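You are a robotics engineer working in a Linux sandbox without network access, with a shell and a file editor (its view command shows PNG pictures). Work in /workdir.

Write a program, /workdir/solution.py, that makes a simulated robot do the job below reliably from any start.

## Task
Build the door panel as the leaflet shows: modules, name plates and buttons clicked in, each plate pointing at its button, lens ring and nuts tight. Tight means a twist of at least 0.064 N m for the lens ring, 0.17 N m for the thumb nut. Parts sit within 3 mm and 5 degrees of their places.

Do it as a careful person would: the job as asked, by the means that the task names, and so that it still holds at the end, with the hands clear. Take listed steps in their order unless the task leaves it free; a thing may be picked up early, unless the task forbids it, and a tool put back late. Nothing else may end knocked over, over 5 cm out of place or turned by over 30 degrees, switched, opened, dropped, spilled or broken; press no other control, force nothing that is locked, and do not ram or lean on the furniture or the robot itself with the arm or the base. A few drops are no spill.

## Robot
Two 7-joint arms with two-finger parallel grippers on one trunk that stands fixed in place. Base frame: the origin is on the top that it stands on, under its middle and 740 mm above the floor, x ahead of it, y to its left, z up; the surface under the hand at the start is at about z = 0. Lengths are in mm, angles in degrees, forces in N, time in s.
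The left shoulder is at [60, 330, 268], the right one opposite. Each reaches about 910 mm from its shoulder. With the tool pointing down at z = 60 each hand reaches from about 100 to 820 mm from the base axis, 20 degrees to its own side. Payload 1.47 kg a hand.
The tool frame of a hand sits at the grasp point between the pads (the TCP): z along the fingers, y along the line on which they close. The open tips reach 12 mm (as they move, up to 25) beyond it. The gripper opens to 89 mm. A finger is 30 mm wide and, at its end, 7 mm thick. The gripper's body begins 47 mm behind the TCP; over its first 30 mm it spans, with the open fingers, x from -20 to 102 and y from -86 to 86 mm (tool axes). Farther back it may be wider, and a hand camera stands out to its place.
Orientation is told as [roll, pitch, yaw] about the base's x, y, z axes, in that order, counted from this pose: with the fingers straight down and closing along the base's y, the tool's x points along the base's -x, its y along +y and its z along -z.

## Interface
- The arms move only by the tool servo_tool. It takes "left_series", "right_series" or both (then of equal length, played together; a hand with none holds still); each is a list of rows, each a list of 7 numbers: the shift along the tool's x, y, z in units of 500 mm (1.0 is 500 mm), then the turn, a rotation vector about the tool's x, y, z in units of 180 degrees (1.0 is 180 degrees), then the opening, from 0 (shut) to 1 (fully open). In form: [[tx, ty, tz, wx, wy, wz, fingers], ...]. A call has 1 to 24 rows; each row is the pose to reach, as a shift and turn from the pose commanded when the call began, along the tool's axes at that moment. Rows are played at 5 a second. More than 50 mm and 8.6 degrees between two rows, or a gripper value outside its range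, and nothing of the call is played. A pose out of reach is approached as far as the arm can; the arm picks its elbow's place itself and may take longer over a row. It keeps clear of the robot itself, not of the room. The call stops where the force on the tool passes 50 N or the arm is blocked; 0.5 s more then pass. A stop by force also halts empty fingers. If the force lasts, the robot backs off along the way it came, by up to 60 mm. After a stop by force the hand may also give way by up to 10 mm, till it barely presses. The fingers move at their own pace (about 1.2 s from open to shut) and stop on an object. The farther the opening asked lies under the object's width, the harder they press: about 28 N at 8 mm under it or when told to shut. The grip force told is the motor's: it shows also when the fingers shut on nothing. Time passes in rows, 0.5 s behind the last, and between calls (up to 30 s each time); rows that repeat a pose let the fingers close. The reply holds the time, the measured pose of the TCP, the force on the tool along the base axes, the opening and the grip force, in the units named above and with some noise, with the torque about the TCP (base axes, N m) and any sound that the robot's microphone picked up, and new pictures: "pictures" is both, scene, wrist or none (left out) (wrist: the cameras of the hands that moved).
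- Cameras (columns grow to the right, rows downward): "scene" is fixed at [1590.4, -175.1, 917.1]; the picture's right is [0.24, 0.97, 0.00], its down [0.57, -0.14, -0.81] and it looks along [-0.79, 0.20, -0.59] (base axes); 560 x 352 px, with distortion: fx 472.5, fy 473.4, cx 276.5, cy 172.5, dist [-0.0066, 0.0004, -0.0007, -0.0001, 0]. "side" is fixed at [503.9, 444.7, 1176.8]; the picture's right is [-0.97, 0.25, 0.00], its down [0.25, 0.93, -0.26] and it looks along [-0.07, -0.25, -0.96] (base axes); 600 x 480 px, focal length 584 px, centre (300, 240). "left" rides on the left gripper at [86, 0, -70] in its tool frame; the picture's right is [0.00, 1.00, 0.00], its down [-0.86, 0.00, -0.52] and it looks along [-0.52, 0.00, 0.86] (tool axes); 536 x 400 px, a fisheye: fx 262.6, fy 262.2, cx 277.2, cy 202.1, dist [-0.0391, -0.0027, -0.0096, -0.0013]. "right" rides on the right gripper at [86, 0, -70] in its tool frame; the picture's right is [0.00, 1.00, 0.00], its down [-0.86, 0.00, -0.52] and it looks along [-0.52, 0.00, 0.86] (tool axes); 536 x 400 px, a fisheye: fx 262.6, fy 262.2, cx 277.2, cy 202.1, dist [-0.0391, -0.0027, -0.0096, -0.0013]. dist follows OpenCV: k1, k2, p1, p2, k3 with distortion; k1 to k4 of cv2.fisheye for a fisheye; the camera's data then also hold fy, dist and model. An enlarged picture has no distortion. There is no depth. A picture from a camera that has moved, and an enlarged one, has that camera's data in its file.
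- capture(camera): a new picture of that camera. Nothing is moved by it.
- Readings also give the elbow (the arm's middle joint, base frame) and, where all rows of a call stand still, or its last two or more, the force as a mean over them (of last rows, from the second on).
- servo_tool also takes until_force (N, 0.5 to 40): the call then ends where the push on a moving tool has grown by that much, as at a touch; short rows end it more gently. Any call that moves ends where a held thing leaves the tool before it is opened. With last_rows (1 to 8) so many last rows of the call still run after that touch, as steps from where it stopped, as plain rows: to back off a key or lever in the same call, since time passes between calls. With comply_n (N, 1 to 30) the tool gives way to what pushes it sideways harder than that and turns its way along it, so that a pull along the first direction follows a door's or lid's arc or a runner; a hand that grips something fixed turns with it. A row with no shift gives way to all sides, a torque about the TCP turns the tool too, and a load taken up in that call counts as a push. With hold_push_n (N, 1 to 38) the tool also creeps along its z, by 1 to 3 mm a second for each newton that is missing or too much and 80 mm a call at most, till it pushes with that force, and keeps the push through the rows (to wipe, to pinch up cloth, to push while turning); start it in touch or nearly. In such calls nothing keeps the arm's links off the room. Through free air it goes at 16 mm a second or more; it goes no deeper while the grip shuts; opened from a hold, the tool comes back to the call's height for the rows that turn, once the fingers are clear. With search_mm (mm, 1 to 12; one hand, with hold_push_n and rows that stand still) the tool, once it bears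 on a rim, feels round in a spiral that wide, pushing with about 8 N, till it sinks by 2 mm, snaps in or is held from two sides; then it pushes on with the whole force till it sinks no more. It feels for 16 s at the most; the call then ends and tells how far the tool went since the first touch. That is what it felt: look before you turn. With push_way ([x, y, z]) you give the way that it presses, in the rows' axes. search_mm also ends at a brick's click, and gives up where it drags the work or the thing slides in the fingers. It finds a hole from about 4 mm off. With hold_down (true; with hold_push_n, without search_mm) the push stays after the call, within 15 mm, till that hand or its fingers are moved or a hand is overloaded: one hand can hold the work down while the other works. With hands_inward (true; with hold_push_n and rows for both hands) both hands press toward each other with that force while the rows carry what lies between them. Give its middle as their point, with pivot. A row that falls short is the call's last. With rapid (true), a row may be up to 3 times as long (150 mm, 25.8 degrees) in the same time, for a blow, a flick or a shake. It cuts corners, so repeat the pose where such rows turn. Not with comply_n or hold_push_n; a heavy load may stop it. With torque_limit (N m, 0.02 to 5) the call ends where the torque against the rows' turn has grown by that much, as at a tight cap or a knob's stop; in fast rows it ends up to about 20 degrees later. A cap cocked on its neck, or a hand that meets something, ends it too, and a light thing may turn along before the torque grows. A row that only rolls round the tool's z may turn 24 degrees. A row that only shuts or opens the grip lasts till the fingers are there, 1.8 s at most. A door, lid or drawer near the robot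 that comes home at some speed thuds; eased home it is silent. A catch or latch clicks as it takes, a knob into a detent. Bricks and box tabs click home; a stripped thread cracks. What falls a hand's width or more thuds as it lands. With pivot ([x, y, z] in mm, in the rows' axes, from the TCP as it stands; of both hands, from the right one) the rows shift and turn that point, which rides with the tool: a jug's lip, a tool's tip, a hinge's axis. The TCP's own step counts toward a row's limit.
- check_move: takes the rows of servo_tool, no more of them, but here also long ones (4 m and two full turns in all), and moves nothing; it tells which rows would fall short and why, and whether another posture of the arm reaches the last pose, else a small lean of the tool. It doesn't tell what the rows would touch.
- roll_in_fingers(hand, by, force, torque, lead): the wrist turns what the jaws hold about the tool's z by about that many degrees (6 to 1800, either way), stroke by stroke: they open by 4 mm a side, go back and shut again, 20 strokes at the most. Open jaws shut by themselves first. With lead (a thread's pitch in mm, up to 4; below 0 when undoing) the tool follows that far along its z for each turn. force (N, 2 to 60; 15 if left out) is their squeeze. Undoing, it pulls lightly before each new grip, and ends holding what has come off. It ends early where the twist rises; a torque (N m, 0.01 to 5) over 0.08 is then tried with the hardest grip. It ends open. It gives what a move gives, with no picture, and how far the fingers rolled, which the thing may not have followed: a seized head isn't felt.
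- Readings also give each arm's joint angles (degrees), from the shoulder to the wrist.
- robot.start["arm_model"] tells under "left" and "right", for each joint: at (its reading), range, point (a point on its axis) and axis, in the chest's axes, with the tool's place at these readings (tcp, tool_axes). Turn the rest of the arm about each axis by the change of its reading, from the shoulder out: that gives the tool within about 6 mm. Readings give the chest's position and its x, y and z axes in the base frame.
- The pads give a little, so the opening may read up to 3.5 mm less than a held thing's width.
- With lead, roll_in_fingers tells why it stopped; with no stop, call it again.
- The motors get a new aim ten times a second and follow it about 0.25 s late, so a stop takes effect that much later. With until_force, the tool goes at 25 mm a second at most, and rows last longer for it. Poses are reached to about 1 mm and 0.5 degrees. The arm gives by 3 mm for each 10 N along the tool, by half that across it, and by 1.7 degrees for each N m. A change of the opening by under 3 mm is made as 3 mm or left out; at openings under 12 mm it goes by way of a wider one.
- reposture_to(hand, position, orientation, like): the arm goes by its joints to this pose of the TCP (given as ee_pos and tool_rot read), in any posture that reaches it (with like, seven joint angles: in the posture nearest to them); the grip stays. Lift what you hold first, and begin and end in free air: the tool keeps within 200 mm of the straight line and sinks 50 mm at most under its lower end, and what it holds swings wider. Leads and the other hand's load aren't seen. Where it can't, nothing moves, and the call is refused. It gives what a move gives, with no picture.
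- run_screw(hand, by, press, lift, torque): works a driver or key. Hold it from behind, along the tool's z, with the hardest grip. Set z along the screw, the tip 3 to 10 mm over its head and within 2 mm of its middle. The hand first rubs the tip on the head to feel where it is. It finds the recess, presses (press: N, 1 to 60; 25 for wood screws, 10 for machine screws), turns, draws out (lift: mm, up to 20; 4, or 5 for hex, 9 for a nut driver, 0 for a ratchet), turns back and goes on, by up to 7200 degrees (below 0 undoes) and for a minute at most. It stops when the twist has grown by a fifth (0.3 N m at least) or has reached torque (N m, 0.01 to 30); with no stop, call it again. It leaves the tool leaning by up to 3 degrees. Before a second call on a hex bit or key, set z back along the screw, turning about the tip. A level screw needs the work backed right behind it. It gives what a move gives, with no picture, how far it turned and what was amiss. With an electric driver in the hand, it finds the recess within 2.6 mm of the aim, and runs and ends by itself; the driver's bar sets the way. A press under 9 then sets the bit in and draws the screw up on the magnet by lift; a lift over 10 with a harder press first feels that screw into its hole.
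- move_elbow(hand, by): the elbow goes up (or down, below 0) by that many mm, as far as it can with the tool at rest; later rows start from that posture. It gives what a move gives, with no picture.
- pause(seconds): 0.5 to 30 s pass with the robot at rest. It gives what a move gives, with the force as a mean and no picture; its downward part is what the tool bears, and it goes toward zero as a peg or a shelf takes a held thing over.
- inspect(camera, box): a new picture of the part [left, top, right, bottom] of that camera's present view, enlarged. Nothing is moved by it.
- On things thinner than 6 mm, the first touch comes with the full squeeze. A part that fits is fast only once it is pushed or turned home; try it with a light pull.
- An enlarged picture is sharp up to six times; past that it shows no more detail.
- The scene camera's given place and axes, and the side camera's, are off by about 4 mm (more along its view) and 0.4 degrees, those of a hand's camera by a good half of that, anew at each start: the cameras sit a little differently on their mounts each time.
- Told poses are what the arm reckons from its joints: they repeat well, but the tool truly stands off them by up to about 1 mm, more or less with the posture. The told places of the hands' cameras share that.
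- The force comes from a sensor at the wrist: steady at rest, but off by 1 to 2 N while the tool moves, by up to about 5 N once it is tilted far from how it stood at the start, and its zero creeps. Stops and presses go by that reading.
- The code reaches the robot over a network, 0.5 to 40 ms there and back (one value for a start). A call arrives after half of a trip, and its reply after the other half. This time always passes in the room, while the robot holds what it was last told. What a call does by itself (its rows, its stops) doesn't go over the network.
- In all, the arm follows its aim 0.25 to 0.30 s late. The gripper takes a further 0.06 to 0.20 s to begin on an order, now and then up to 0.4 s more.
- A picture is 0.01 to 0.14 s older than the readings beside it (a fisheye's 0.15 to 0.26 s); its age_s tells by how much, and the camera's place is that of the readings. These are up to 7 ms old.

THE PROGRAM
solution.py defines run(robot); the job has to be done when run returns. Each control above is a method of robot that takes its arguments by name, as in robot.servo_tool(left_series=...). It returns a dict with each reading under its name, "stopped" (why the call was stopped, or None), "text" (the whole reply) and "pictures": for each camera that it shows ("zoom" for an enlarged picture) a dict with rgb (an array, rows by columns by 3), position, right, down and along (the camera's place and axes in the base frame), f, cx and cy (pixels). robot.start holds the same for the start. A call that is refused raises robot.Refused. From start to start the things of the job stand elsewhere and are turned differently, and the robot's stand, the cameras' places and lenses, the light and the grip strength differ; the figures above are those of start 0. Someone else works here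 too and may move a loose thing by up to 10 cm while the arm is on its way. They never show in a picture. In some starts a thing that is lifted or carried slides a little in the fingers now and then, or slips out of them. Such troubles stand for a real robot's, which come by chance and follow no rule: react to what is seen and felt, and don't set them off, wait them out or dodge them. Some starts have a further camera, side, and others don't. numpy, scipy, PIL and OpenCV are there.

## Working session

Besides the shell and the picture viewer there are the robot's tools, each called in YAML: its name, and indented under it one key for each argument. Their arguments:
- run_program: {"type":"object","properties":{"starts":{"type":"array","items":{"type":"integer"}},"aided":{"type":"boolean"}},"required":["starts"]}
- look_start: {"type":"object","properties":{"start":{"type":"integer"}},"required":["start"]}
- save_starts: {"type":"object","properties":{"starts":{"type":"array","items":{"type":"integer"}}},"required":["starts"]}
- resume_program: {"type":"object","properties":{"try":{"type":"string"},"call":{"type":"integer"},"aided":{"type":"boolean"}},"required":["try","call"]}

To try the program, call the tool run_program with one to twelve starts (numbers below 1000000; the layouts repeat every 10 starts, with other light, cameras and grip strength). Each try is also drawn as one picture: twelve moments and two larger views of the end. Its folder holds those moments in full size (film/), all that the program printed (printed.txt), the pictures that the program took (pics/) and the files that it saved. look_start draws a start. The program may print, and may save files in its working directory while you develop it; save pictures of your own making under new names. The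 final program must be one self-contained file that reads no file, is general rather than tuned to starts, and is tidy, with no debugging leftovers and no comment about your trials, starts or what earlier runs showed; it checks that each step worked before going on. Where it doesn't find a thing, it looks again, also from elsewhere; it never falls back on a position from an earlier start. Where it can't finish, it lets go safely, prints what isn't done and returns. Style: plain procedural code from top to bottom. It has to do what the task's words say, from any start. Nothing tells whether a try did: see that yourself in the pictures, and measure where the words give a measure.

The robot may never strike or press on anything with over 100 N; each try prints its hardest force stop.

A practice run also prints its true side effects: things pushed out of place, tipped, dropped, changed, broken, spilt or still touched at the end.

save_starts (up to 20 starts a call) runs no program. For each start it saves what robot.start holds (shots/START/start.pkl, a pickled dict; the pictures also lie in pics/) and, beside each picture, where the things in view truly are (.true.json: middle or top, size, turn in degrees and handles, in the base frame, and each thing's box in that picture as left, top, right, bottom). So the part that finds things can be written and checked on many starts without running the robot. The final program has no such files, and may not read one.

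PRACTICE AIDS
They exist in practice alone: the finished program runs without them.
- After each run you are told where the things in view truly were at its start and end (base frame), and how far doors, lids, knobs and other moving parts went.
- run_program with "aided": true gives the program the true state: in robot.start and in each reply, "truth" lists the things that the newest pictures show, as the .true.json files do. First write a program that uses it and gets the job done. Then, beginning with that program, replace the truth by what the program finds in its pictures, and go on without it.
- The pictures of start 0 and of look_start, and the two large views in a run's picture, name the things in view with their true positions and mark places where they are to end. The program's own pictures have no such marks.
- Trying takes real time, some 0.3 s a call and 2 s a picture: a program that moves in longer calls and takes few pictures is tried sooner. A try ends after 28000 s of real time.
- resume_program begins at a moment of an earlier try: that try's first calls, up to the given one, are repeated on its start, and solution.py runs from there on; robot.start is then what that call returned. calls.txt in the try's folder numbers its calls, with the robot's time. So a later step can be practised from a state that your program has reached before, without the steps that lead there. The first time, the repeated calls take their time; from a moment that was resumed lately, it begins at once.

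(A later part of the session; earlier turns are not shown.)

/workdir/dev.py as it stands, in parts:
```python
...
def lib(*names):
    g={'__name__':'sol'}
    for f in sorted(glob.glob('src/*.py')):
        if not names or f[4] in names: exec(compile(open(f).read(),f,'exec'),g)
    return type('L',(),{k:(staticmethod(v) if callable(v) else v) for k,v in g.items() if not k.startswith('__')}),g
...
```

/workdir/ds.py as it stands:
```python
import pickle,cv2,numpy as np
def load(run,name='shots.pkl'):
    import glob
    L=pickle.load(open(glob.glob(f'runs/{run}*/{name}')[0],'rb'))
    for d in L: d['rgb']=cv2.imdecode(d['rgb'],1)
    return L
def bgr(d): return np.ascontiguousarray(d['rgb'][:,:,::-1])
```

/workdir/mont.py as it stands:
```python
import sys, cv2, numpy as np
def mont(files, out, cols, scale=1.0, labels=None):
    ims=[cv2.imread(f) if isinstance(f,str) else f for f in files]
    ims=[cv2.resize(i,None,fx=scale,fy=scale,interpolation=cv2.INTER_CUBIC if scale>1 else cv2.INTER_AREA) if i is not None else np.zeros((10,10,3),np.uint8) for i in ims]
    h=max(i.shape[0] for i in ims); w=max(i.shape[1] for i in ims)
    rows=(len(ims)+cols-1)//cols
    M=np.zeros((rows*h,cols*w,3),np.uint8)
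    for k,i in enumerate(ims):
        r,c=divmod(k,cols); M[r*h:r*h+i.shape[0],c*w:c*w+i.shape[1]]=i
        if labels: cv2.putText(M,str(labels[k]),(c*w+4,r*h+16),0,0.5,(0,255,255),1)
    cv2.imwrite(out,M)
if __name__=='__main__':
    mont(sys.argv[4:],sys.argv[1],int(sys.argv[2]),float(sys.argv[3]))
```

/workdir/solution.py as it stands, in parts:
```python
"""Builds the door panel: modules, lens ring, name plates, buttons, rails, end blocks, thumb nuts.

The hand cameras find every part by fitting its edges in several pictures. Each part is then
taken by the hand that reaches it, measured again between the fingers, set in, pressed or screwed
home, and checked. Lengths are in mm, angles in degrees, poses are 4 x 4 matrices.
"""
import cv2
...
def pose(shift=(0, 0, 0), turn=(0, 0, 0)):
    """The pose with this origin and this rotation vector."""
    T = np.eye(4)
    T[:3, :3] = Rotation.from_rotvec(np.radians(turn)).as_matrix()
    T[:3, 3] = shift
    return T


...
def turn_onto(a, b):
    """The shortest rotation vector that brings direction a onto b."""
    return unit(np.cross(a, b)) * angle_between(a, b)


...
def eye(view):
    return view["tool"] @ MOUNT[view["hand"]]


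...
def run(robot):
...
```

View /workdir/v/a.png

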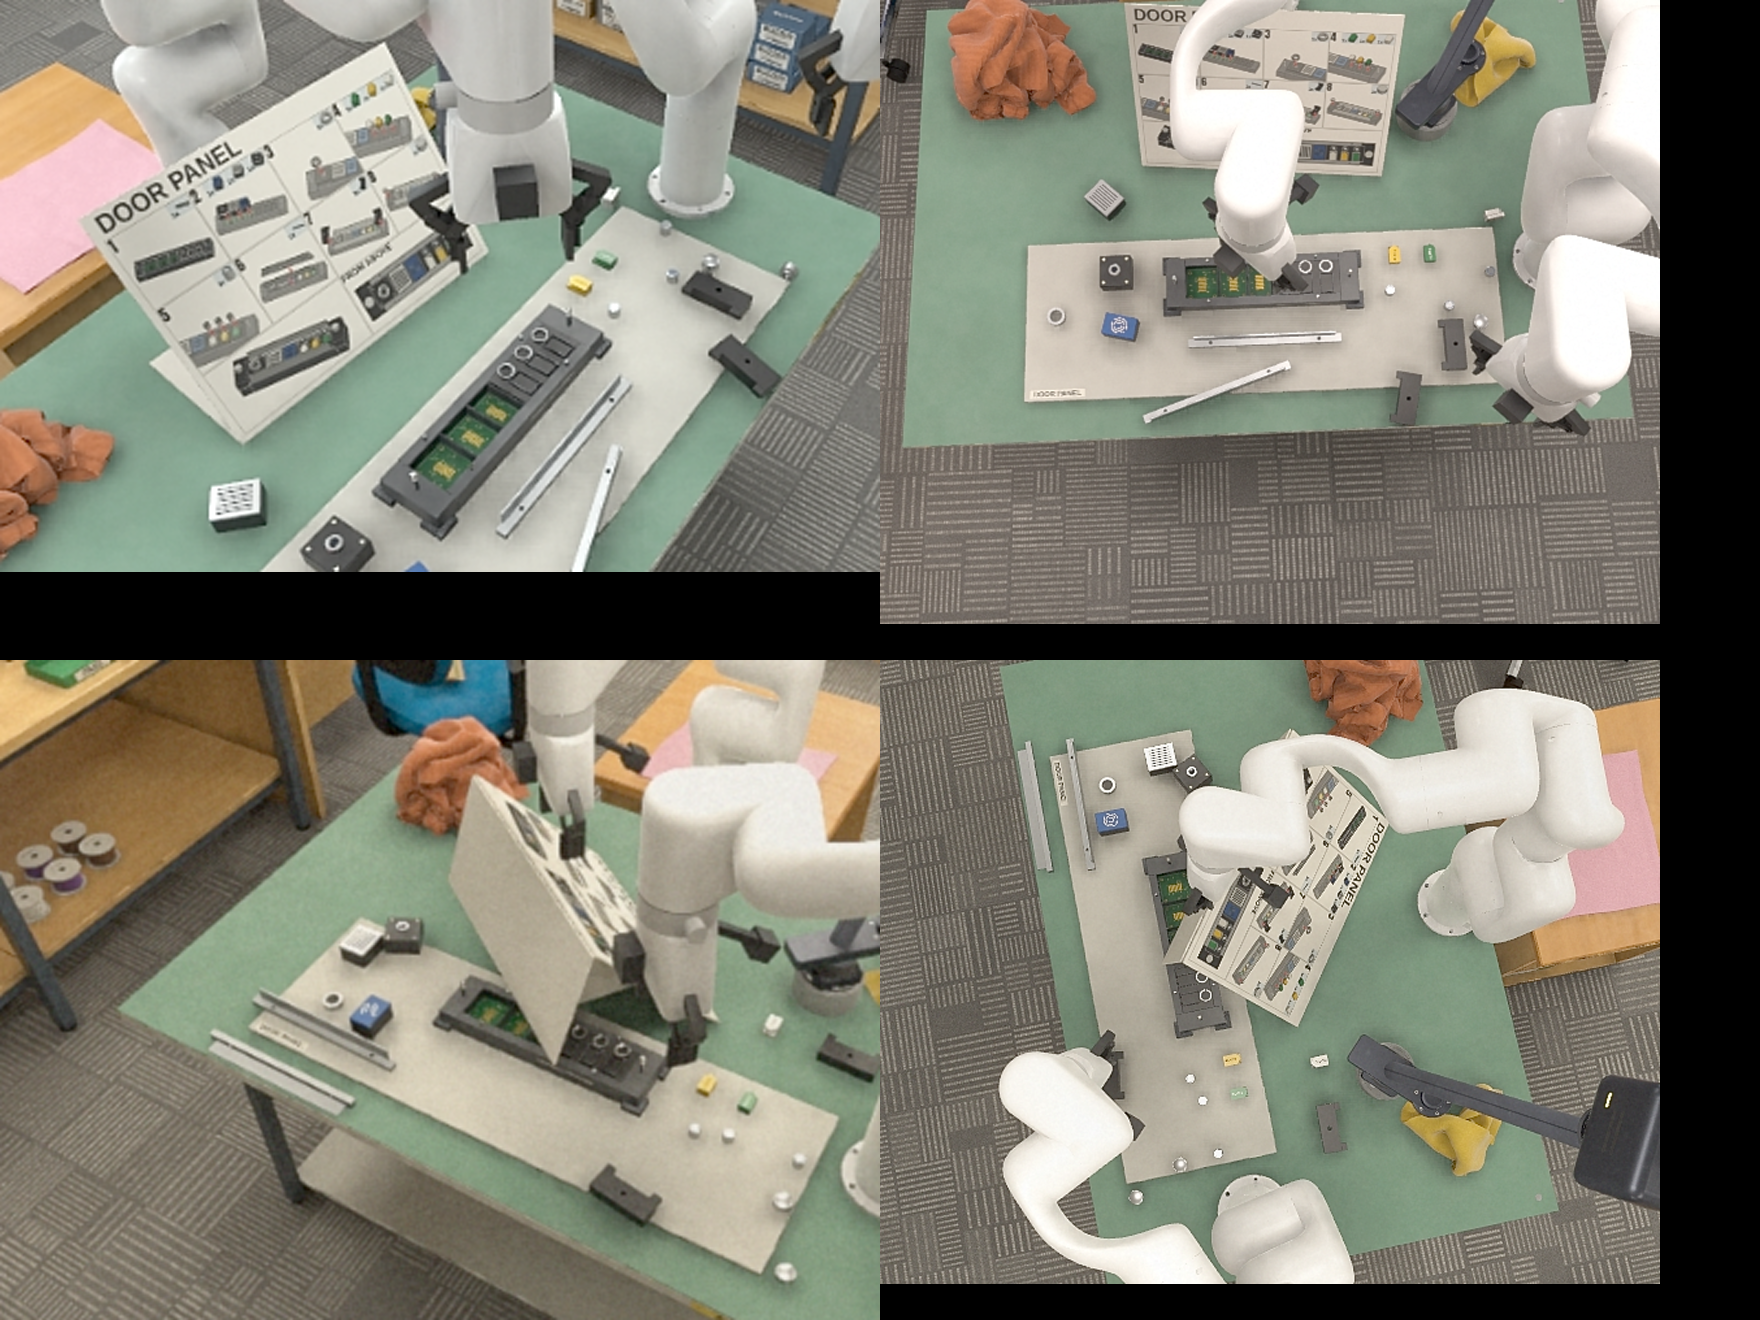

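```bash
cd /workdir && mkdir -p old && cp -r src old/src_ctx2 && cat > src/a_base.py <<'E'
"""Builds the door panel: modules, lens ring, name plates, buttons, rails, end blocks, thumb nuts.

The hand cameras find every part by fitting its edges in several pictures. Each part is then
taken by the hand that reaches it, measured again between the fingers, set in, pressed or screwed
home, and checked. Lengths are in mm, angles in degrees, poses are 4 x 4 matrices.
"""
from functools import lru_cache
from itertools import combinations, product

import cv2
import numpy as np
from scipy import ndimage
from scipy.spatial.transform import Rotation


class Trouble(Exception):
    """A step did not go as planned."""


# ---------------------------------------------------------------- geometry
# Most of these take a stack of poses or points as well as a single one.

def vec(*values):
    return np.array(values, float)


def length(v):
    return np.linalg.norm(v, axis=-1)


def unit(v):
    return v / np.maximum(length(v), 1e-9)[..., None]


def wrap(angle):
    return (angle + 180) % 360 - 180


def heading(v):
    return np.degrees(np.arctan2(v[..., 1], v[..., 0]))


def angle_between(a, b):
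    return np.degrees(np.arccos(np.clip(np.sum(unit(a) * unit(b), -1), -1, 1)))


def pose(shift=(0, 0, 0), turn=(0, 0, 0)):
    """The pose with this origin and this rotation vector."""
    shift, turn = np.broadcast_arrays(np.asarray(shift, float), np.asarray(turn, float))
    T = np.zeros((*shift.shape[:-1], 4, 4))
    T[..., :3, :3] = Rotation.from_rotvec(np.radians(turn).reshape(-1, 3)).as_matrix().reshape(*shift.shape, 3)
    T[..., :3, 3], T[..., 3, 3] = shift, 1
    return T


def pose_of_axes(x, y, z, origin):
    T = np.eye(4)
    T[:3] = np.array([x, y, z, origin], float).T
    T[:3, :3] = Rotation.from_matrix(T[:3, :3]).as_matrix()
    return T


def spin(angle):
    return pose(turn=np.multiply.outer(angle, UP))


def lifted(T, height):
    return pose(np.multiply.outer(height, UP)) @ T


def inverse(T):
    return np.linalg.inv(T)


def apply(T, points):
    points = np.asarray(points, float)
    origin = T[..., :3, 3] if points.ndim == 1 else T[..., None, :3, 3]
    return points @ np.swapaxes(T[..., :3, :3], -1, -2) + origin


def turn_of(T):
    return np.degrees(Rotation.from_matrix(T[..., :3, :3].reshape(-1, 3, 3)).as_rotvec()).reshape(*T.shape[:-2], 3)


def turn_onto(a, b):
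    """The shortest rotation vector that brings direction a onto b."""
    return unit(np.cross(a, b + vec(0, 1e-7, 0))) * angle_between(a, b)[..., None]


def turned_about(T, point, turn):
    return pose(point, turn) @ pose(-np.asarray(point)) @ T


UP = vec(0, 0, 1)
DOWN = pose(turn=(0, 180, 0))
E
cat > src/b_models.py <<'E'


# ---------------------------------------------------------------- shapes
# A body is a list of edge samples and a list of convex solids. An edge sample is a row: point,
# tangent, the normals of the two faces that meet there, polarity (1: brighter on the left,
# -1: darker, 0: unknown), whether it shows only as a contour, and weight.

def edge(a, b, normal, other, polarity=0, contour=0, weight=1.0, step=2.5):
    a, b = np.asarray(a, float), np.asarray(b, float)
    count = max(1, round(length(b - a) / step))
    return [[*(a + (b - a) * (k + 0.5) / count), *unit(b - a), *normal, *other, polarity, contour, weight]
            for k in range(count)]


def circle(x, y, z, radius, polarity=0, wall=False, facing=1, weight=1.0):
    """A level circle: the rim of a cylinder's wall, or else a mark or a hole."""
    outs = spin(np.linspace(0, 360, max(12, round(2.8 * radius)), endpoint=False))[:, :3, 0]
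    return [[*(vec(x, y, z) + radius * out), *np.cross(UP, out), *(facing * UP), *(out if wall else facing * UP),
             polarity, 0, weight] for out in outs]


def rectangle(x0, x1, y0, y1):
    return [(x0, y0), (x1, y0), (x1, y1), (x0, y1)]


def outline(corners, z, polarity=0, weight=1.0, step=2.5):
    return [row for a, b in zip(corners, corners[1:] + corners[:1])
            for row in edge((*a, z), (*b, z), UP, UP, polarity, 0, weight, step)]


def solid(corners, z0, z1):
    """A convex prism as its planes (normal, offset) and its corner points."""
    a = np.array([(*c, 0) for c in corners], float)
    normals = unit(np.cross(np.roll(a, -1, 0) - a, UP))
    planes = np.r_[np.c_[normals, np.sum(normals * a, 1)], [[0, 0, 1, z1], [0, 0, -1, -z0]]]
    return dict(planes=planes, corners=np.r_[a + z0 * UP, a + z1 * UP])


def prism(corners, z0, z1, bevel=0.0, step=2.5):
    body = solid(corners, z0, z1)
    rows, count, inset = [], len(corners), bevel / 2
    for k in range(count):
        a, b = vec(*corners[k], 0), vec(*corners[(k + 1) % count], 0)
        normal, before = body["planes"][k, :3], body["planes"][(k - 1) % count, :3]
        for z, face in ((z1 - inset, UP), (z0 + inset, -UP)):
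            shift = z * UP - inset * normal
            rows += edge(a + shift, b + shift, face, normal, step=step)
        a = a - inset * (normal + before)
        rows += edge(a + z0 * UP, a + z1 * UP, normal, before, step=step)
    return rows, [body]


def box(x0, x1, y0, y1, z0, z1, bevel=0.0, step=2.5):
    return prism(rectangle(x0, x1, y0, y1), z0, z1, bevel, step)


def post(x, y, radius, z0, z1):
    return solid([(x, y) + radius * out for out in spin(np.arange(0, 360, 30))[:, :2, 0]], z0, z1)


def cylinder(x, y, radius, z0, z1, step=2.5):
    rows = circle(x, y, z1, radius, wall=True) + circle(x, y, z0, radius, wall=True, facing=-1)
    outs = spin(np.arange(0, 361, 10))[:, :3, 0]
    for a, b in zip(outs, outs[1:]):
        foot = vec(x, y, 0) + radius * unit(a + b)
        rows += edge(foot + z0 * UP, foot + z1 * UP, a, b, contour=1, step=step)
    return rows, [post(x, y, radius, z0, z1)]


def moved(body, T):
    rows, R = np.array(body[0]), T[:3, :3]
    rows[:, :12] = np.c_[apply(T, rows[:, :3]), (rows[:, 3:12].reshape(-1, 3) @ R.T).reshape(-1, 9)]
    return list(rows), [dict(corners=apply(T, s["corners"]), planes=np.c_[
        s["planes"][:, :3] @ R.T, s["planes"][:, 3] + s["planes"][:, :3] @ R.T @ T[:3, 3]]) for s in body[1]]


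def shape(bodies, marks=(), extra=()):
    """Bodies joined, with marks that only show and extra solids that only take room."""
    solids = [s for _, group in bodies for s in group] + list(extra)
    rims = np.array([row for rows, _ in bodies for row in rows])
    corners = np.concatenate([s["corners"] for s in solids])
    low, high = corners.min(0), corners.max(0)
    return dict(edges=np.array([*rims, *marks]), solids=solids, corners=corners, middle=(low + high) / 2,
                size=high - low, points=np.r_[corners, rims[rims[:, 13] == 0, :3][::2]])


def depth_in(solids, points):
    """How deep each point lies in the solids; negative outside."""
    return np.max([np.min(s["planes"][:, 3] - points @ s["planes"][:, :3].T, -1) for s in solids], 0)


def tip_reach(gap):
    """How far the finger tips reach beyond the TCP."""
    return np.interp(gap, (0, 15, 30, 50, 70, 89), (24.7, 25.6, 25.3, 23.3, 18.9, 12.6))


@lru_cache(maxsize=None)
def hand_shape(narrow, wide):
    """The room that a hand takes while its fingers go between two openings."""
    tip, bodies = tip_reach(narrow), []
    for side, (half, near, far, front, back) in product((-1, 1), FINGER):
        ys = sorted((side * (narrow / 2 + near), side * (wide / 2 + far)))
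        bodies.append(box(-half, half, *ys, tip - back, tip - front, step=2.5 if front == 0 else 8))
    return shape(bodies + [box(*limits, step=10) for limits in HAND_BODY])


def module_shape(half, bodies, marks):
    return shape([box(-half, half, -27, 27, 0, 29.4)] + bodies, marks)


FINGER = ((15.3, 0, 7.5, 0, 28), (15.3, 0, 15, 28, 50), (15.3, 2, 42, 45, 110))
HAND_BODY = ((-22, 22, -52, 52, -77, -47), (-40, 40, -52, 52, -165, -70), (40, 104, -22, 22, -112, -55))

MAT_TOP, PANEL_TOP = 8.0, 30.0
BAYS = {"camera": -101.0, "speaker": -49.0, "reader": -5.0}
ROWS = {"white": 38.0, "yellow": 72.0, "green": 106.0}
PLATE_Y, BUTTON_Y, RAIL_Y, PIN_X, PIN_Y, STUD_X = -10.9, 17.1, 35.0, 90.0, 34.5, 144.0
PINS = list(product((-PIN_X, PIN_X), (-PIN_Y, PIN_Y)))
FRAMES = [rectangle(x - 9.5, x + 9.5, PLATE_Y - 15.7, PLATE_Y + 15.7) for x in ROWS.values()]

SHAPES = {
    "camera": module_shape(25.9, [cylinder(0, 0, 9.5, 29.4, 35)], circle(0, 0, 36, 5.8, -1, weight=2) + [
        row for x, y in product((-19, 19), (-20, 20)) for row in circle(x, y, 30, 1.9, 1)]),
    "speaker": module_shape(22, [], [
        row for x in range(-15, 16, 5) for row in outline(rectangle(x - 1.1, x + 1.1, -19, 19), 30.3, -1, step=5)]),
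    "reader": module_shape(18, [], [
        row for r in (3.9, 7.9, 11.9) for row in circle(0, 0, 30, r, -1) + circle(0, 0, 30, r + 1.2, 1)]),
    "ring": shape([cylinder(0, 0, 14.5, 0, 11)],
                  circle(0, 0, 11, 10.5, weight=1.5) + circle(0, 0, 0, 10.5, facing=-1, weight=1.5)),
    "plate": shape([box(-9, 9, -15, 15, 0, 5.9, 0.2), prism([(-9, -15), (9, -15), (9, 8), (0, 15), (-9, 8)], 5.9, 15)]),
    "button": shape([cylinder(0, 0, 7.95, 0.5, 15)],
                    circle(0, 0, 16.1, 4.95) + circle(0, 0, 16.1, 5.9) + circle(0, 0, 16.1, 6.9, weight=0.5)),
    "rail": shape([box(-127, 127, -7, 7, 0, 10.2, 0.6, 5), box(-117, 117, 4, 7, 10.2, 30.1, 0.7, 5)],
                  [row for x in (-PIN_X, PIN_X) for row in circle(x, -0.5, 10, 3.25, -1, weight=3)
                   + circle(x, -0.5, 0, 3.25, 1, facing=-1, weight=3)]),
    "block": shape([box(-16, 16, -42, 42, 0, 20, 0.4), box(-25.2, -16, 29, 42, 10.3, 20, 0.3),
                    box(-25.2, -16, -42, -29, 10.3, 20, 0.3)],
                   circle(0, 0, 20, 3.7, -1, weight=2) + circle(0, 0, 0, 3.7, 1, facing=-1, weight=2)),
    "nut": shape([cylinder(0, 0, 11.4, 4.2, 14.4), cylinder(0, 0, 7, 0, 4.2)], circle(0, 0, 0, 3.2, 1, facing=-1),
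                 [post(0, 0, 5, 14, 16)]),
    "panel": shape([box(-159.6, 159.6, -42.2, 42.2, 0, PANEL_TOP, 0.5, 4)],
                   outline(rectangle(-128.9, 128.9, -28.75, 28.75), PANEL_TOP, -1, step=4)
                   + [row for x in ROWS.values() for row in circle(x, BUTTON_Y, 36, 8.75, -1, weight=2)
                      + circle(x, BUTTON_Y, 36, 10.2, 1, weight=2)]
                   + [row for corners in FRAMES for row in outline(corners, 35.1, -1, 0.5)]
                   + [row for x, y in PINS for row in circle(x, y, 38, 1.2, 1)]
                   + [row for x in (-STUD_X, STUD_X) for row in cylinder(x, 0, 2.95, 32, 58)[0] if row[13]],
                   [solid(rectangle(26, 118, -29, 28), PANEL_TOP, 35.3)]
                   + [post(x, y, 2.5, PANEL_TOP, 38) for x, y in PINS]
                   + [post(x, 0, 3, PANEL_TOP, 60) for x in (-STUD_X, STUD_X)]),
    "mat": shape([box(-405, 430, -70, 212, -MAT_TOP, 0, step=10)]),
    "leaflet": shape([box(-210, 210, 0, 300, -4, 0, step=8),
                      moved(box(-210, 210, 0, 190, -4, 0, step=8), pose((0, 0, -2), (-60, 0, 0)))]),
    "table": shape([box(-2000, 2000, -2000, 2000, -200, 0, step=4000)]),
    "trunk": shape([box(-130, 58, -27, 27, 60, 90, step=5), box(-260, -35, -35, 35, 90, 700, step=20)]
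                   + [cylinder(0, 0, 50, 0, 60, 100)] + [cylinder(60, y, 64, 0, 15, 100) for y in (-330, 330)]),
}
E
cat > src/d_arm.py <<'E'


# ---------------------------------------------------------------- the arms

HANDS = ("left", "right")
MIRROR = {"left": -1, "right": 1}
ARM = {}


def learn_arm(hand, start):
    model = start["arm_model"][hand]
    chest = pose_of_axes(*start["chest axes"], start["chest position"])
    points = apply(chest, model["point"])
    ARM[hand] = dict(at=np.array(model["at"]), range=np.array(model["range"]), points=points, shoulder=points[1],
                     axes=unit(np.array(model["axis"]) @ chest[:3, :3].T),
                     tcp=chest @ pose_of_axes(*model["tool_axes"], model["tcp"]))


def forward(hand, joints):
    """The joints' points and axes and the tool's pose, for each row of joint angles."""
    arm = ARM[hand]
    steps = pose(arm["points"], arm["axes"] * (joints - arm["at"])[..., None]) @ pose(-arm["points"])
    for k in range(1, 7):
        steps[:, k] = steps[:, k - 1] @ steps[:, k]
    points, axes = ((steps[..., :3, :3] @ arm[key][..., None])[..., 0] for key in ("points", "axes"))
    return points + steps[..., :3, 3], axes, steps[:, 6] @ arm["tcp"]


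def solve(hand, poses, joints, free, rounds):
    """Joint angles for the tool poses, from the given ones on, and how far they miss."""
    for _ in range(rounds):
        points, axes, T = forward(hand, joints)
        error = np.c_[poses[:, :3, 3] - T[:, :3, 3], 300 * np.radians(turn_of(poses @ inverse(T)))]
        J = np.concatenate([np.cross(axes, T[:, None, :3, 3] - points), 300 * axes], 2) * free[:, None]
        step = np.degrees(J @ np.linalg.solve(np.swapaxes(J, 1, 2) @ J + 50 * np.eye(6), error[..., None]))[..., 0]
        joints = joints + step / np.maximum(np.abs(step).max(1, keepdims=True) / 30, 1)
    return joints, length(error)


def polar(hand, T):
    """A tool pose as bearing, distance and height from the shoulder, and its lean and facing there."""
    out = T[..., :3, 3] - ARM[hand]["shoulder"] * (1, 1, 0)
    local = spin(-heading(out)) @ T
    lean = turn_onto(-UP, local[..., :3, 2])
    facing = heading((pose(turn=-lean) @ local)[..., :3, 0])
    return np.stack([heading(out), length(out[..., :2]), out[..., 2], lean[..., 0], lean[..., 1], facing], -1)


def from_polar(hand, p):
    p = np.asarray(p, float)
    shift, lean = p[..., [1, 0, 2]] * (1, 0, 1), p[..., 3:6] * (1, 1, 0)
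    foot = pose(ARM[hand]["shoulder"] * (1, 1, 0))
    return foot @ spin(p[..., 0]) @ pose(shift, lean) @ spin(p[..., 5] + 180) @ DOWN


def posture(hand, poses):
    """The joint angles with the elbow straight up for each tool pose, and how far they miss."""
    p = polar(hand, poses)
    joints = np.tile(vec(0, 15, 0, 110, 0, 55, 0), (len(poses), 1))
    joints[:, 0], joints[:, 6] = MIRROR[hand] * p[:, 0], -MIRROR[hand] * p[:, 5]
    return solve(hand, poses, joints, vec(1, 1, 0, 1, 1, 1, 1), 12)


def arm_balls(hand, joints):
    """Balls that fill the arm, from its column to the wrist: centres and radii."""
    points, axes, T = forward(hand, joints)
    shoulder, top, elbow, wrist, flange = (points[:, k] for k in (1, 2, 3, 5, 6))
    side, hinge, nod = (MIRROR[hand] * axes[:, k] for k in (1, 3, 5))
    upper, fore, z = unit(top - shoulder), MIRROR[hand] * axes[:, 4], T[:, :3, 2]
    knee = wrist - fore * np.sum(fore * (wrist - elbow), 1, keepdims=True)
    links = ((shoulder - 220 * UP, shoulder - 90 * UP, 52), (shoulder - 25 * side, shoulder + 65 * side, 56),
             (shoulder + 70 * side + 50 * upper, shoulder + 20 * side + 150 * upper, 52),
             (shoulder + 180 * upper, top - 30 * upper, 50), (elbow + 20 * hinge, elbow - 60 * hinge, 50),
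             (0.4 * elbow + 0.6 * knee - 50 * hinge + 50 * fore, knee + 130 * fore, 46),
             (knee + 170 * fore, wrist - 60 * fore, 42), (wrist - 45 * nod, wrist + 45 * nod, 42),
             (flange - 110 * z, flange + 60 * z, 44))
    shares = np.linspace(0, 1, 4)
    return (np.stack([a + (b - a) * s for a, b, _ in links for s in shares], 1),
            np.repeat([radius for *_, radius in links], len(shares)))
E
cat > build.sh <<'E'
#!/bin/bash
# ./build.sh            -> final solution.py
# ./build.sh x/foo.py   -> src + experiment file (its run() overrides)
cat src/*.py "$@" > solution.py
E
chmod +x build.sh
cat > t7.py <<'E'
from dev import *
import time
np.set_printoptions(precision=1,suppress=True,linewidth=150)
t=time.time(); L,g=lib('a','b','c','d'); print(time.time()-t)
globals().update(g)
d=pickle.load(open('shots/1/start.pkl','rb'))
for h in HANDS:
    learn_arm(h,d); q=np.array([d[h+'_joint angles']]); T=forward(h,q)[2]; print(T[0],polar(h,T),from_polar(h,polar(h,T))[0]-T[0],posture(h,T))
    P=np.array([(0,r,z,lx,ly,f) for r in (130,170,250,400,600,700,780) for z in(30,) for lx,ly in((0,0),(0,-30),(0,30),(30,0),(60,0)) for f in (0,)],float)
    t=time.time(); q,m=posture(h,from_polar(h,P)); print(time.time()-t)
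    if h=='left': print(np.c_[P,q,m])
    print(arm_balls(h,q)[0].shape)
for k,s in SHAPES.items(): print(k,s['edges'].shape,s['points'].shape,s['size'])
print(hand_shape(20,30)['points'].shape)
E
python3 t7.py
```

```text
0.8877925872802734
[[ -1.    0.   -0.  377.6]
 [  0.    1.    0.  387. ]
 [  0.    0.   -1.  351.1]
 [  0.    0.    0.    1. ]] [[ 10.2 322.7 351.1   0.    0.  169.8]] [[-0.  0.  0. -0.]
 [ 0. -0.  0.  0.]
 [-0.  0.  0.  0.]
 [ 0.  0.  0.  0.]] (array([[-10.2, -30. ,   0. , 124.5,  -0. ,  85.4, 169.8]]), array([0.]))
0.0072307586669921875
[[  0.  130.   30.    0.    0.    0.    0.  -96.4   0.  200.9   0.   75.6   0.    0. ]
 [  0.  130.   30.    0.  -30.    0.   -0.2 -24.1   0.  214.8  -0.1 -40.7  -0.    0. ]
 [  0.  130.   30.    0.   30.    0.    0.  -14.1   0.  170.5   0.   53.5   0.    0. ]
 [  0.  130.   30.   30.    0.    0.   35.6 -33.3   0.  185.  -31.4  51.4  60.4   0. ]
 [  0.  130.   30.   60.    0.    0.   54.8   8.7   0.  164.2 -33.2  65.8  85.6   0. ]
 [  0.  170.   30.    0.    0.    0.    0.  -42.9   0.  189.1   0.   33.8   0.    0. ]
 [  0.  170.   30.    0.  -30.    0.   -0.2 -30.9   0.  209.4  -0.3 -28.5   0.    0. ]
 [  0.  170.   30.    0.   30.    0.    0.   -6.3   0.  162.8   0.   53.5   0.    0. ]
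 [  0.  170.   30.   30.    0.    0.   26.8 -21.9   0.  178.3 -38.9  45.3  59.8   0. ]
 [  0.  170.   30.   60.    0.    0.   47.5  11.3   0.  159.8 -39.5  66.8  83.4   0. ]
 [  0.  250.   30.    0.    0.    0.    0.  -15.5   0.  173.2   0.   22.3   0.    0. ]
 [  0.  250.   30.    0.  -30.    0.    0.1   3.8   0.  190.7   0.  -44.5   0.    0. ]
 [  0.  250.   30.    0.   30.    0.    0.    6.4   0.  147.    0.   56.6   0.    0. ]
 [  0.  250.   30.   30.    0.    0.   17.9  -6.2   0.  164.3 -45.6  41.7  57.8   0. ]
 [  0.  250.   30.   60.    0.    0.   37.   17.2   0.  149.  -47.9  68.8  78.3   0. ]
 [  0.  400.   30.    0.    0.    0.    0.    9.6   0.  143.6   0.   26.7   0.    0. ]
 [  0.  400.   30.    0.  -30.    0.    0.   12.2   0.  164.4   0.  -26.6   0.    0. ]
 [  0.  400.   30.    0.   30.    0.    0.   28.    0.  113.6   0.   68.4   0.    0. ]
 [  0.  400.   30.   30.    0.    0.   12.   15.1   0.  136.6 -44.3  44.5  48.6   0. ]
 [  0.  400.   30.   60.    0.    0.   25.8  31.1   0.  124.  -54.7  72.9  66.6   0. ]
 [  0.  600.   30.    0.    0.    0.    0.   39.1   0.   95.5  -0.   45.4   0.    0. ]
 [  0.  600.   30.    0.  -30.    0.    0.   32.3   0.  123.7   0.2  -6.1  -0.1   0. ]
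 [  0.  600.   30.    0.   30.    0.    0.   73.5   0.   32.3  -0.  104.    0.   10.7]
 [  0.  600.   30.   30.    0.    0.    9.4  43.8   0.   89.6 -35.8  57.6  31.9   0. ]
 [  0.  600.   30.   60.    0.    0.   18.8  57.8   0.   75.6 -55.9  81.9  46.    0. ]
 [  0.  700.   30.    0.    0.    0.    0.   61.7   0.   54.8  -0.   63.5   0.    0. ]
 [  0.  700.   30.    0.  -30.    0.   -0.   45.5   0.   98.3  -0.    6.3   0.    0. ]
 [  0.  700.   30.    0.   30.    0.    0.   63.9   0.   50.   -0.   93.3   0.   99.9]
 [  0.  700.   30.   30.    0.    0.    9.1  68.8   0.   45.2 -30.9  73.8  20.    0. ]
 [  0.  700.   30.   60.    0.    0.   17.4  89.6   0.   18.9 -55.4  95.1  24.8  32.9]
 [  0.  780.   30.    0.    0.    0.    0.   64.3   0.   50.8  -0.   63.3   0.   52. ]
 [  0.  780.   30.    0.  -30.    0.    0.   60.    0.   70.5  -0.   19.5   0.    0. ]
 [  0.  780.   30.    0.   30.    0.   -0.   63.5   0.   50.   -0.   90.6   0.  167.2]
 [  0.  780.   30.   30.    0.    0.    8.   65.9   0.   50.8 -29.5  68.3  19.5  63.2]
 [  0.  780.   30.   60.    0.    0.   16.  100.2   0.   -1.7 -53.7  98.1  16.3  93.1]]
(35, 36, 3)
[[ -1.    0.    0.  463. ]
 [  0.    1.   -0.   26.9]
 [ -0.   -0.   -1.  312.9]
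 [  0.    0.    0.    1. ]] [[ 41.5 538.2 312.9  -0.1   0.  138.3]] [[-0.  0. -0. -0.]
 [ 0. -0. -0. -0.]
 [ 0. -0.  0.  0.]
 [ 0.  0.  0.  0.]] (array([[  41.6,   11.9,    0. ,   88.3,   -0.1,   79.9, -138.3]]), array([0.]))
0.007036924362182617
(35, 36, 3)
camera (410, 15) (169, 3) [51.8 54.  35. ]
speaker (334, 15) (112, 3) [44.  54.  29.4]
reader (335, 15) (104, 3) [36.  54.  29.4]
ring (284, 15) (65, 3) [29. 29. 11.]
plate (174, 15) (105, 3) [18. 30. 15.]
button (310, 15) (46, 3) [15.9 15.9 14.5]
rail (480, 15) (232, 3) [254.   14.   30.1]
block (348, 15) (186, 3) [41.2 84.  20. ]
nut (332, 15) (124, 3) [22.8 22.8 16. ]
panel (1645, 15) (378, 3) [319.2  84.4  60. ]
mat (452, 15) (234, 3) [835. 282.   8.]
leaflet (672, 15) (352, 3) [420.  303.5 168.5]
table (12, 15) (14, 3) [4000. 4000.  200.]
trunk (1504, 15) (786, 3) [384. 788. 700.]
(414, 3)
```

```bash
cd /workdir && python3 -c "
from ds import *
for r in ('012','013'):
  for d in load(r): print(r,d['tag'],d['hand'],d['pose'][0].round(),d['joints'])
"; grep -n "nut\|^at\|^shut" runs/013_start1/printed.txt | cut -c1-200 | head -30; grep -rh "check_move\|reach" runs/00[2-6]*/printed.txt | cut -c1-400 | head -20
```

```text
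012 ring done right [496. -72. 129.] [34.2, 13.9, -3.7, 116.7, 0.8, 49.7, 12.0]
012 panel left [472. -52. 160.] [31.6, 21.6, 12.8, 100.6, -5.4, 58.4, -76.5]
012 panel left [490. -65. 160.] [41.3, 25.1, 1.7, 94.8, -0.9, 59.9, 0.9]
012 panel left [364.  63. 159.] [39.4, -7.3, 1.9, 137.1, 0.4, 49.9, -0.7]
012 panel left [377.  50. 160.] [34.3, -3.8, 7.0, 133.1, 0.6, 50.7, 79.2]
012 plate left [205. 100. 100.] [46.3, -21.5, 24.8, 160.1, -12.5, 48.9, 122.9]
012 plate left [234. 128. 110.] [48.4, -31.0, -2.6, 166.5, 5.3, 44.4, 87.2]
012 plate held left [237. 131. 122.] [47.7, -32.6, 0.8, 165.1, 0.6, 47.8, 92.7]
012 plate over left [380.  60.  82.] [42.5, 4.7, -2.3, 138.3, 0.3, 37.2, 84.7]
012 plate done left [381.  60. 105.] [42.2, 1.8, -2.0, 137.2, -0.1, 41.2, 85.0]
012 button left [259. 137.  99.] [45.3, -23.0, 11.6, 163.4, -21.7, 44.6, 116.8]
012 button left [286. 164. 110.] [46.9, -27.1, -14.8, 163.0, -2.8, 44.2, 80.7]
012 button held left [290. 167. 122.] [46.5, -29.5, -12.3, 162.7, -7.9, 46.2, 86.2]
012 button over left [361.  39.  81.] [51.3, 4.4, -7.4, 139.1, 1.9, 36.2, 87.3]
012 button done left [360.  40. 105.] [50.8, 1.1, -7.0, 138.2, 1.0, 40.4, 87.6]
013 panel left [473. -52. 161.] [40.6, 21.2, 2.5, 100.6, -0.9, 58.3, -78.9]
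013 panel left [490. -65. 160.] [49.2, 25.1, -7.7, 95.3, 3.2, 59.5, -2.2]
013 panel left [362.  63. 160.] [49.0, -7.6, -7.7, 137.1, -0.8, 50.5, 0.2]
013 panel left [376.  52. 160.] [43.3, -4.1, -1.8, 133.5, -0.5, 50.6, 80.3]
013 rail left [551.  36. 123.] [28.4, 22.3, 0.1, 107.5, 11.6, 45.2, -62.1]
013 rail left [528.  11. 122.] [53.6, 20.7, -19.1, 112.5, 1.6, 39.4, 32.0]
013 rail left [429. 156. 123.] [38.2, -6.0, -16.0, 144.1, 11.0, 36.6, -64.6]
013 rail left [408. 130. 123.] [30.1, -8.3, 1.4, 147.6, -9.0, 32.8, 40.7]
013 rail held left [489.  66. 131.] [30.5, 13.1, 1.1, 117.5, -0.6, 49.5, -13.4]
013 rail over left [396. -28.  91.] [39.5, 15.2, 7.4, 122.3, -2.2, 42.8, 2.9]
013 rail done left [396. -28. 130.] [38.9, 11.0, 8.0, 120.7, -1.2, 48.4, 2.3]
013 rail left [527. 134. 123.] [17.4, 11.1, 2.9, 123.6, 12.1, 39.9, -63.9]
013 rail left [508. 106. 122.] [33.5, 9.0, -5.4, 127.2, -7.7, 35.9, 39.0]
013 rail left [680.  60. 124.] [14.3, 42.5, 10.1, 75.8, 1.4, 56.1, -54.6]
013 rail left [660.  32. 123.] [35.9, 39.4, -10.8, 81.7, 1.8, 51.1, 31.8]
013 rail held left [612.  76. 132.] [26.8, 31.6, -2.4, 89.7, 0.8, 58.6, -1.5]
013 rail over left [454.  28.  92.] [33.5, 15.5, 4.5, 121.7, -3.2, 42.4, -4.7]
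013 rail done left [454.  27. 130.] [32.9, 11.7, 5.0, 119.6, -2.1, 48.3, -5.5]
013 block left [323. 334. 102.] [13.4, -16.6, -23.4, 154.5, 6.4, 57.3, -147.5]
013 block left [295. 306. 113.] [10.8, -44.0, -2.4, 173.9, -8.0, 47.3, -120.8]
013 block held left [288. 306. 126.] [12.1, -44.5, -7.4, 170.7, -6.2, 54.1, -124.5]
013 block over left [322. 102. 108.] [28.8, -12.2, 12.9, 151.4, 3.1, 40.7, -96.4]
013 block done left [323. 101. 119.] [28.6, -13.3, 13.0, 150.1, 3.0, 43.6, -95.8]
013 nut left [236. 239. 106.] [85.6, -115.7, -61.5, 181.1, -74.8, 112.8, 28.6]
013 nut left [224. 315. 109.] [62.5, -97.1, -59.5, 172.8, -56.6, 103.9, 51.2]
013 nut held left [230. 313. 119.] [61.0, -100.4, -55.9, 174.0, -56.3, 103.9, 50.3]
013 nut over left [321. 104. 102.] [80.9, -14.9, -41.3, 152.0, -15.2, 40.3, 171.2]
013 nut turned left [321. 104.  84.] [28.5, -8.8, 12.8, 153.3, 3.1, 35.3, 157.5]
3:at t=316.6 p=[489.3, 66.6, 50.4] rpy=[-0.2, -0.1, 134.6] F=[0.6, 0.6, -0.3] T=[-0.06, 0.08, 0.01] gap=22.7 gf=0.1
4:shut t=318.0 p=[489.2, 66.3, 51.3] rpy=[-0.2, -0.1, 134.6] F=[0.4, 0.2, 0.0] T=[0.0, 0.09, -0.01] gap=2.9 gf=25.7
14:at t=344.7 p=[611.8, 75.7, 51.5] rpy=[-0.7, 0.3, 154.2] F=[0.3, 0.3, -0.1] T=[-0.04, 0.04, 0.01] gap=24.0 gf=0.0
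15:shut t=346.1 p=[611.8, 75.7, 51.3] rpy=[-0.7, 0.3, 154.2] F=[0.3, 0.7, -0.1] T=[-0.04, 0.0, 0.02] gap=2.9 gf=25.4
25:at t=366.7 p=[287.8, 306.8, 45.6] rpy=[0.2, 0.3, 44.9] F=[0.3, 0.5, -0.1] T=[-0.08, 0.04, 0.01] gap=48.0 gf=0.0
26:shut t=368.1 p=[287.8, 306.9, 45.6] rpy=[0.2, 0.3, 44.9] F=[0.0, 0.5, 0.0] T=[-0.09, 0.02, 0.02] gap=31.7 gf=24.5
35:nut [228.02 313.68   8.06] yaw -0.00 tilt 0.02 0.5925545727621618
36:at t=392.9 p=[230.4, 313.5, 39.6] rpy=[0.3, -0.6, 174.3] F=[0.2, 0.3, 0.0] T=[-0.06, 0.03, 0.01] gap=37.6 gf=0.2 left hand out of reach, approached as far as the arm can: row 1 (row 1: joint 4 at i
37:shut t=394.3 p=[230.4, 313.4, 39.6] rpy=[0.3, -0.6, 174.3] F=[0.2, 0.3, 0.1] T=[-0.05, 0.04, 0.01] gap=22.7 gf=27.7
every row is in reach
```

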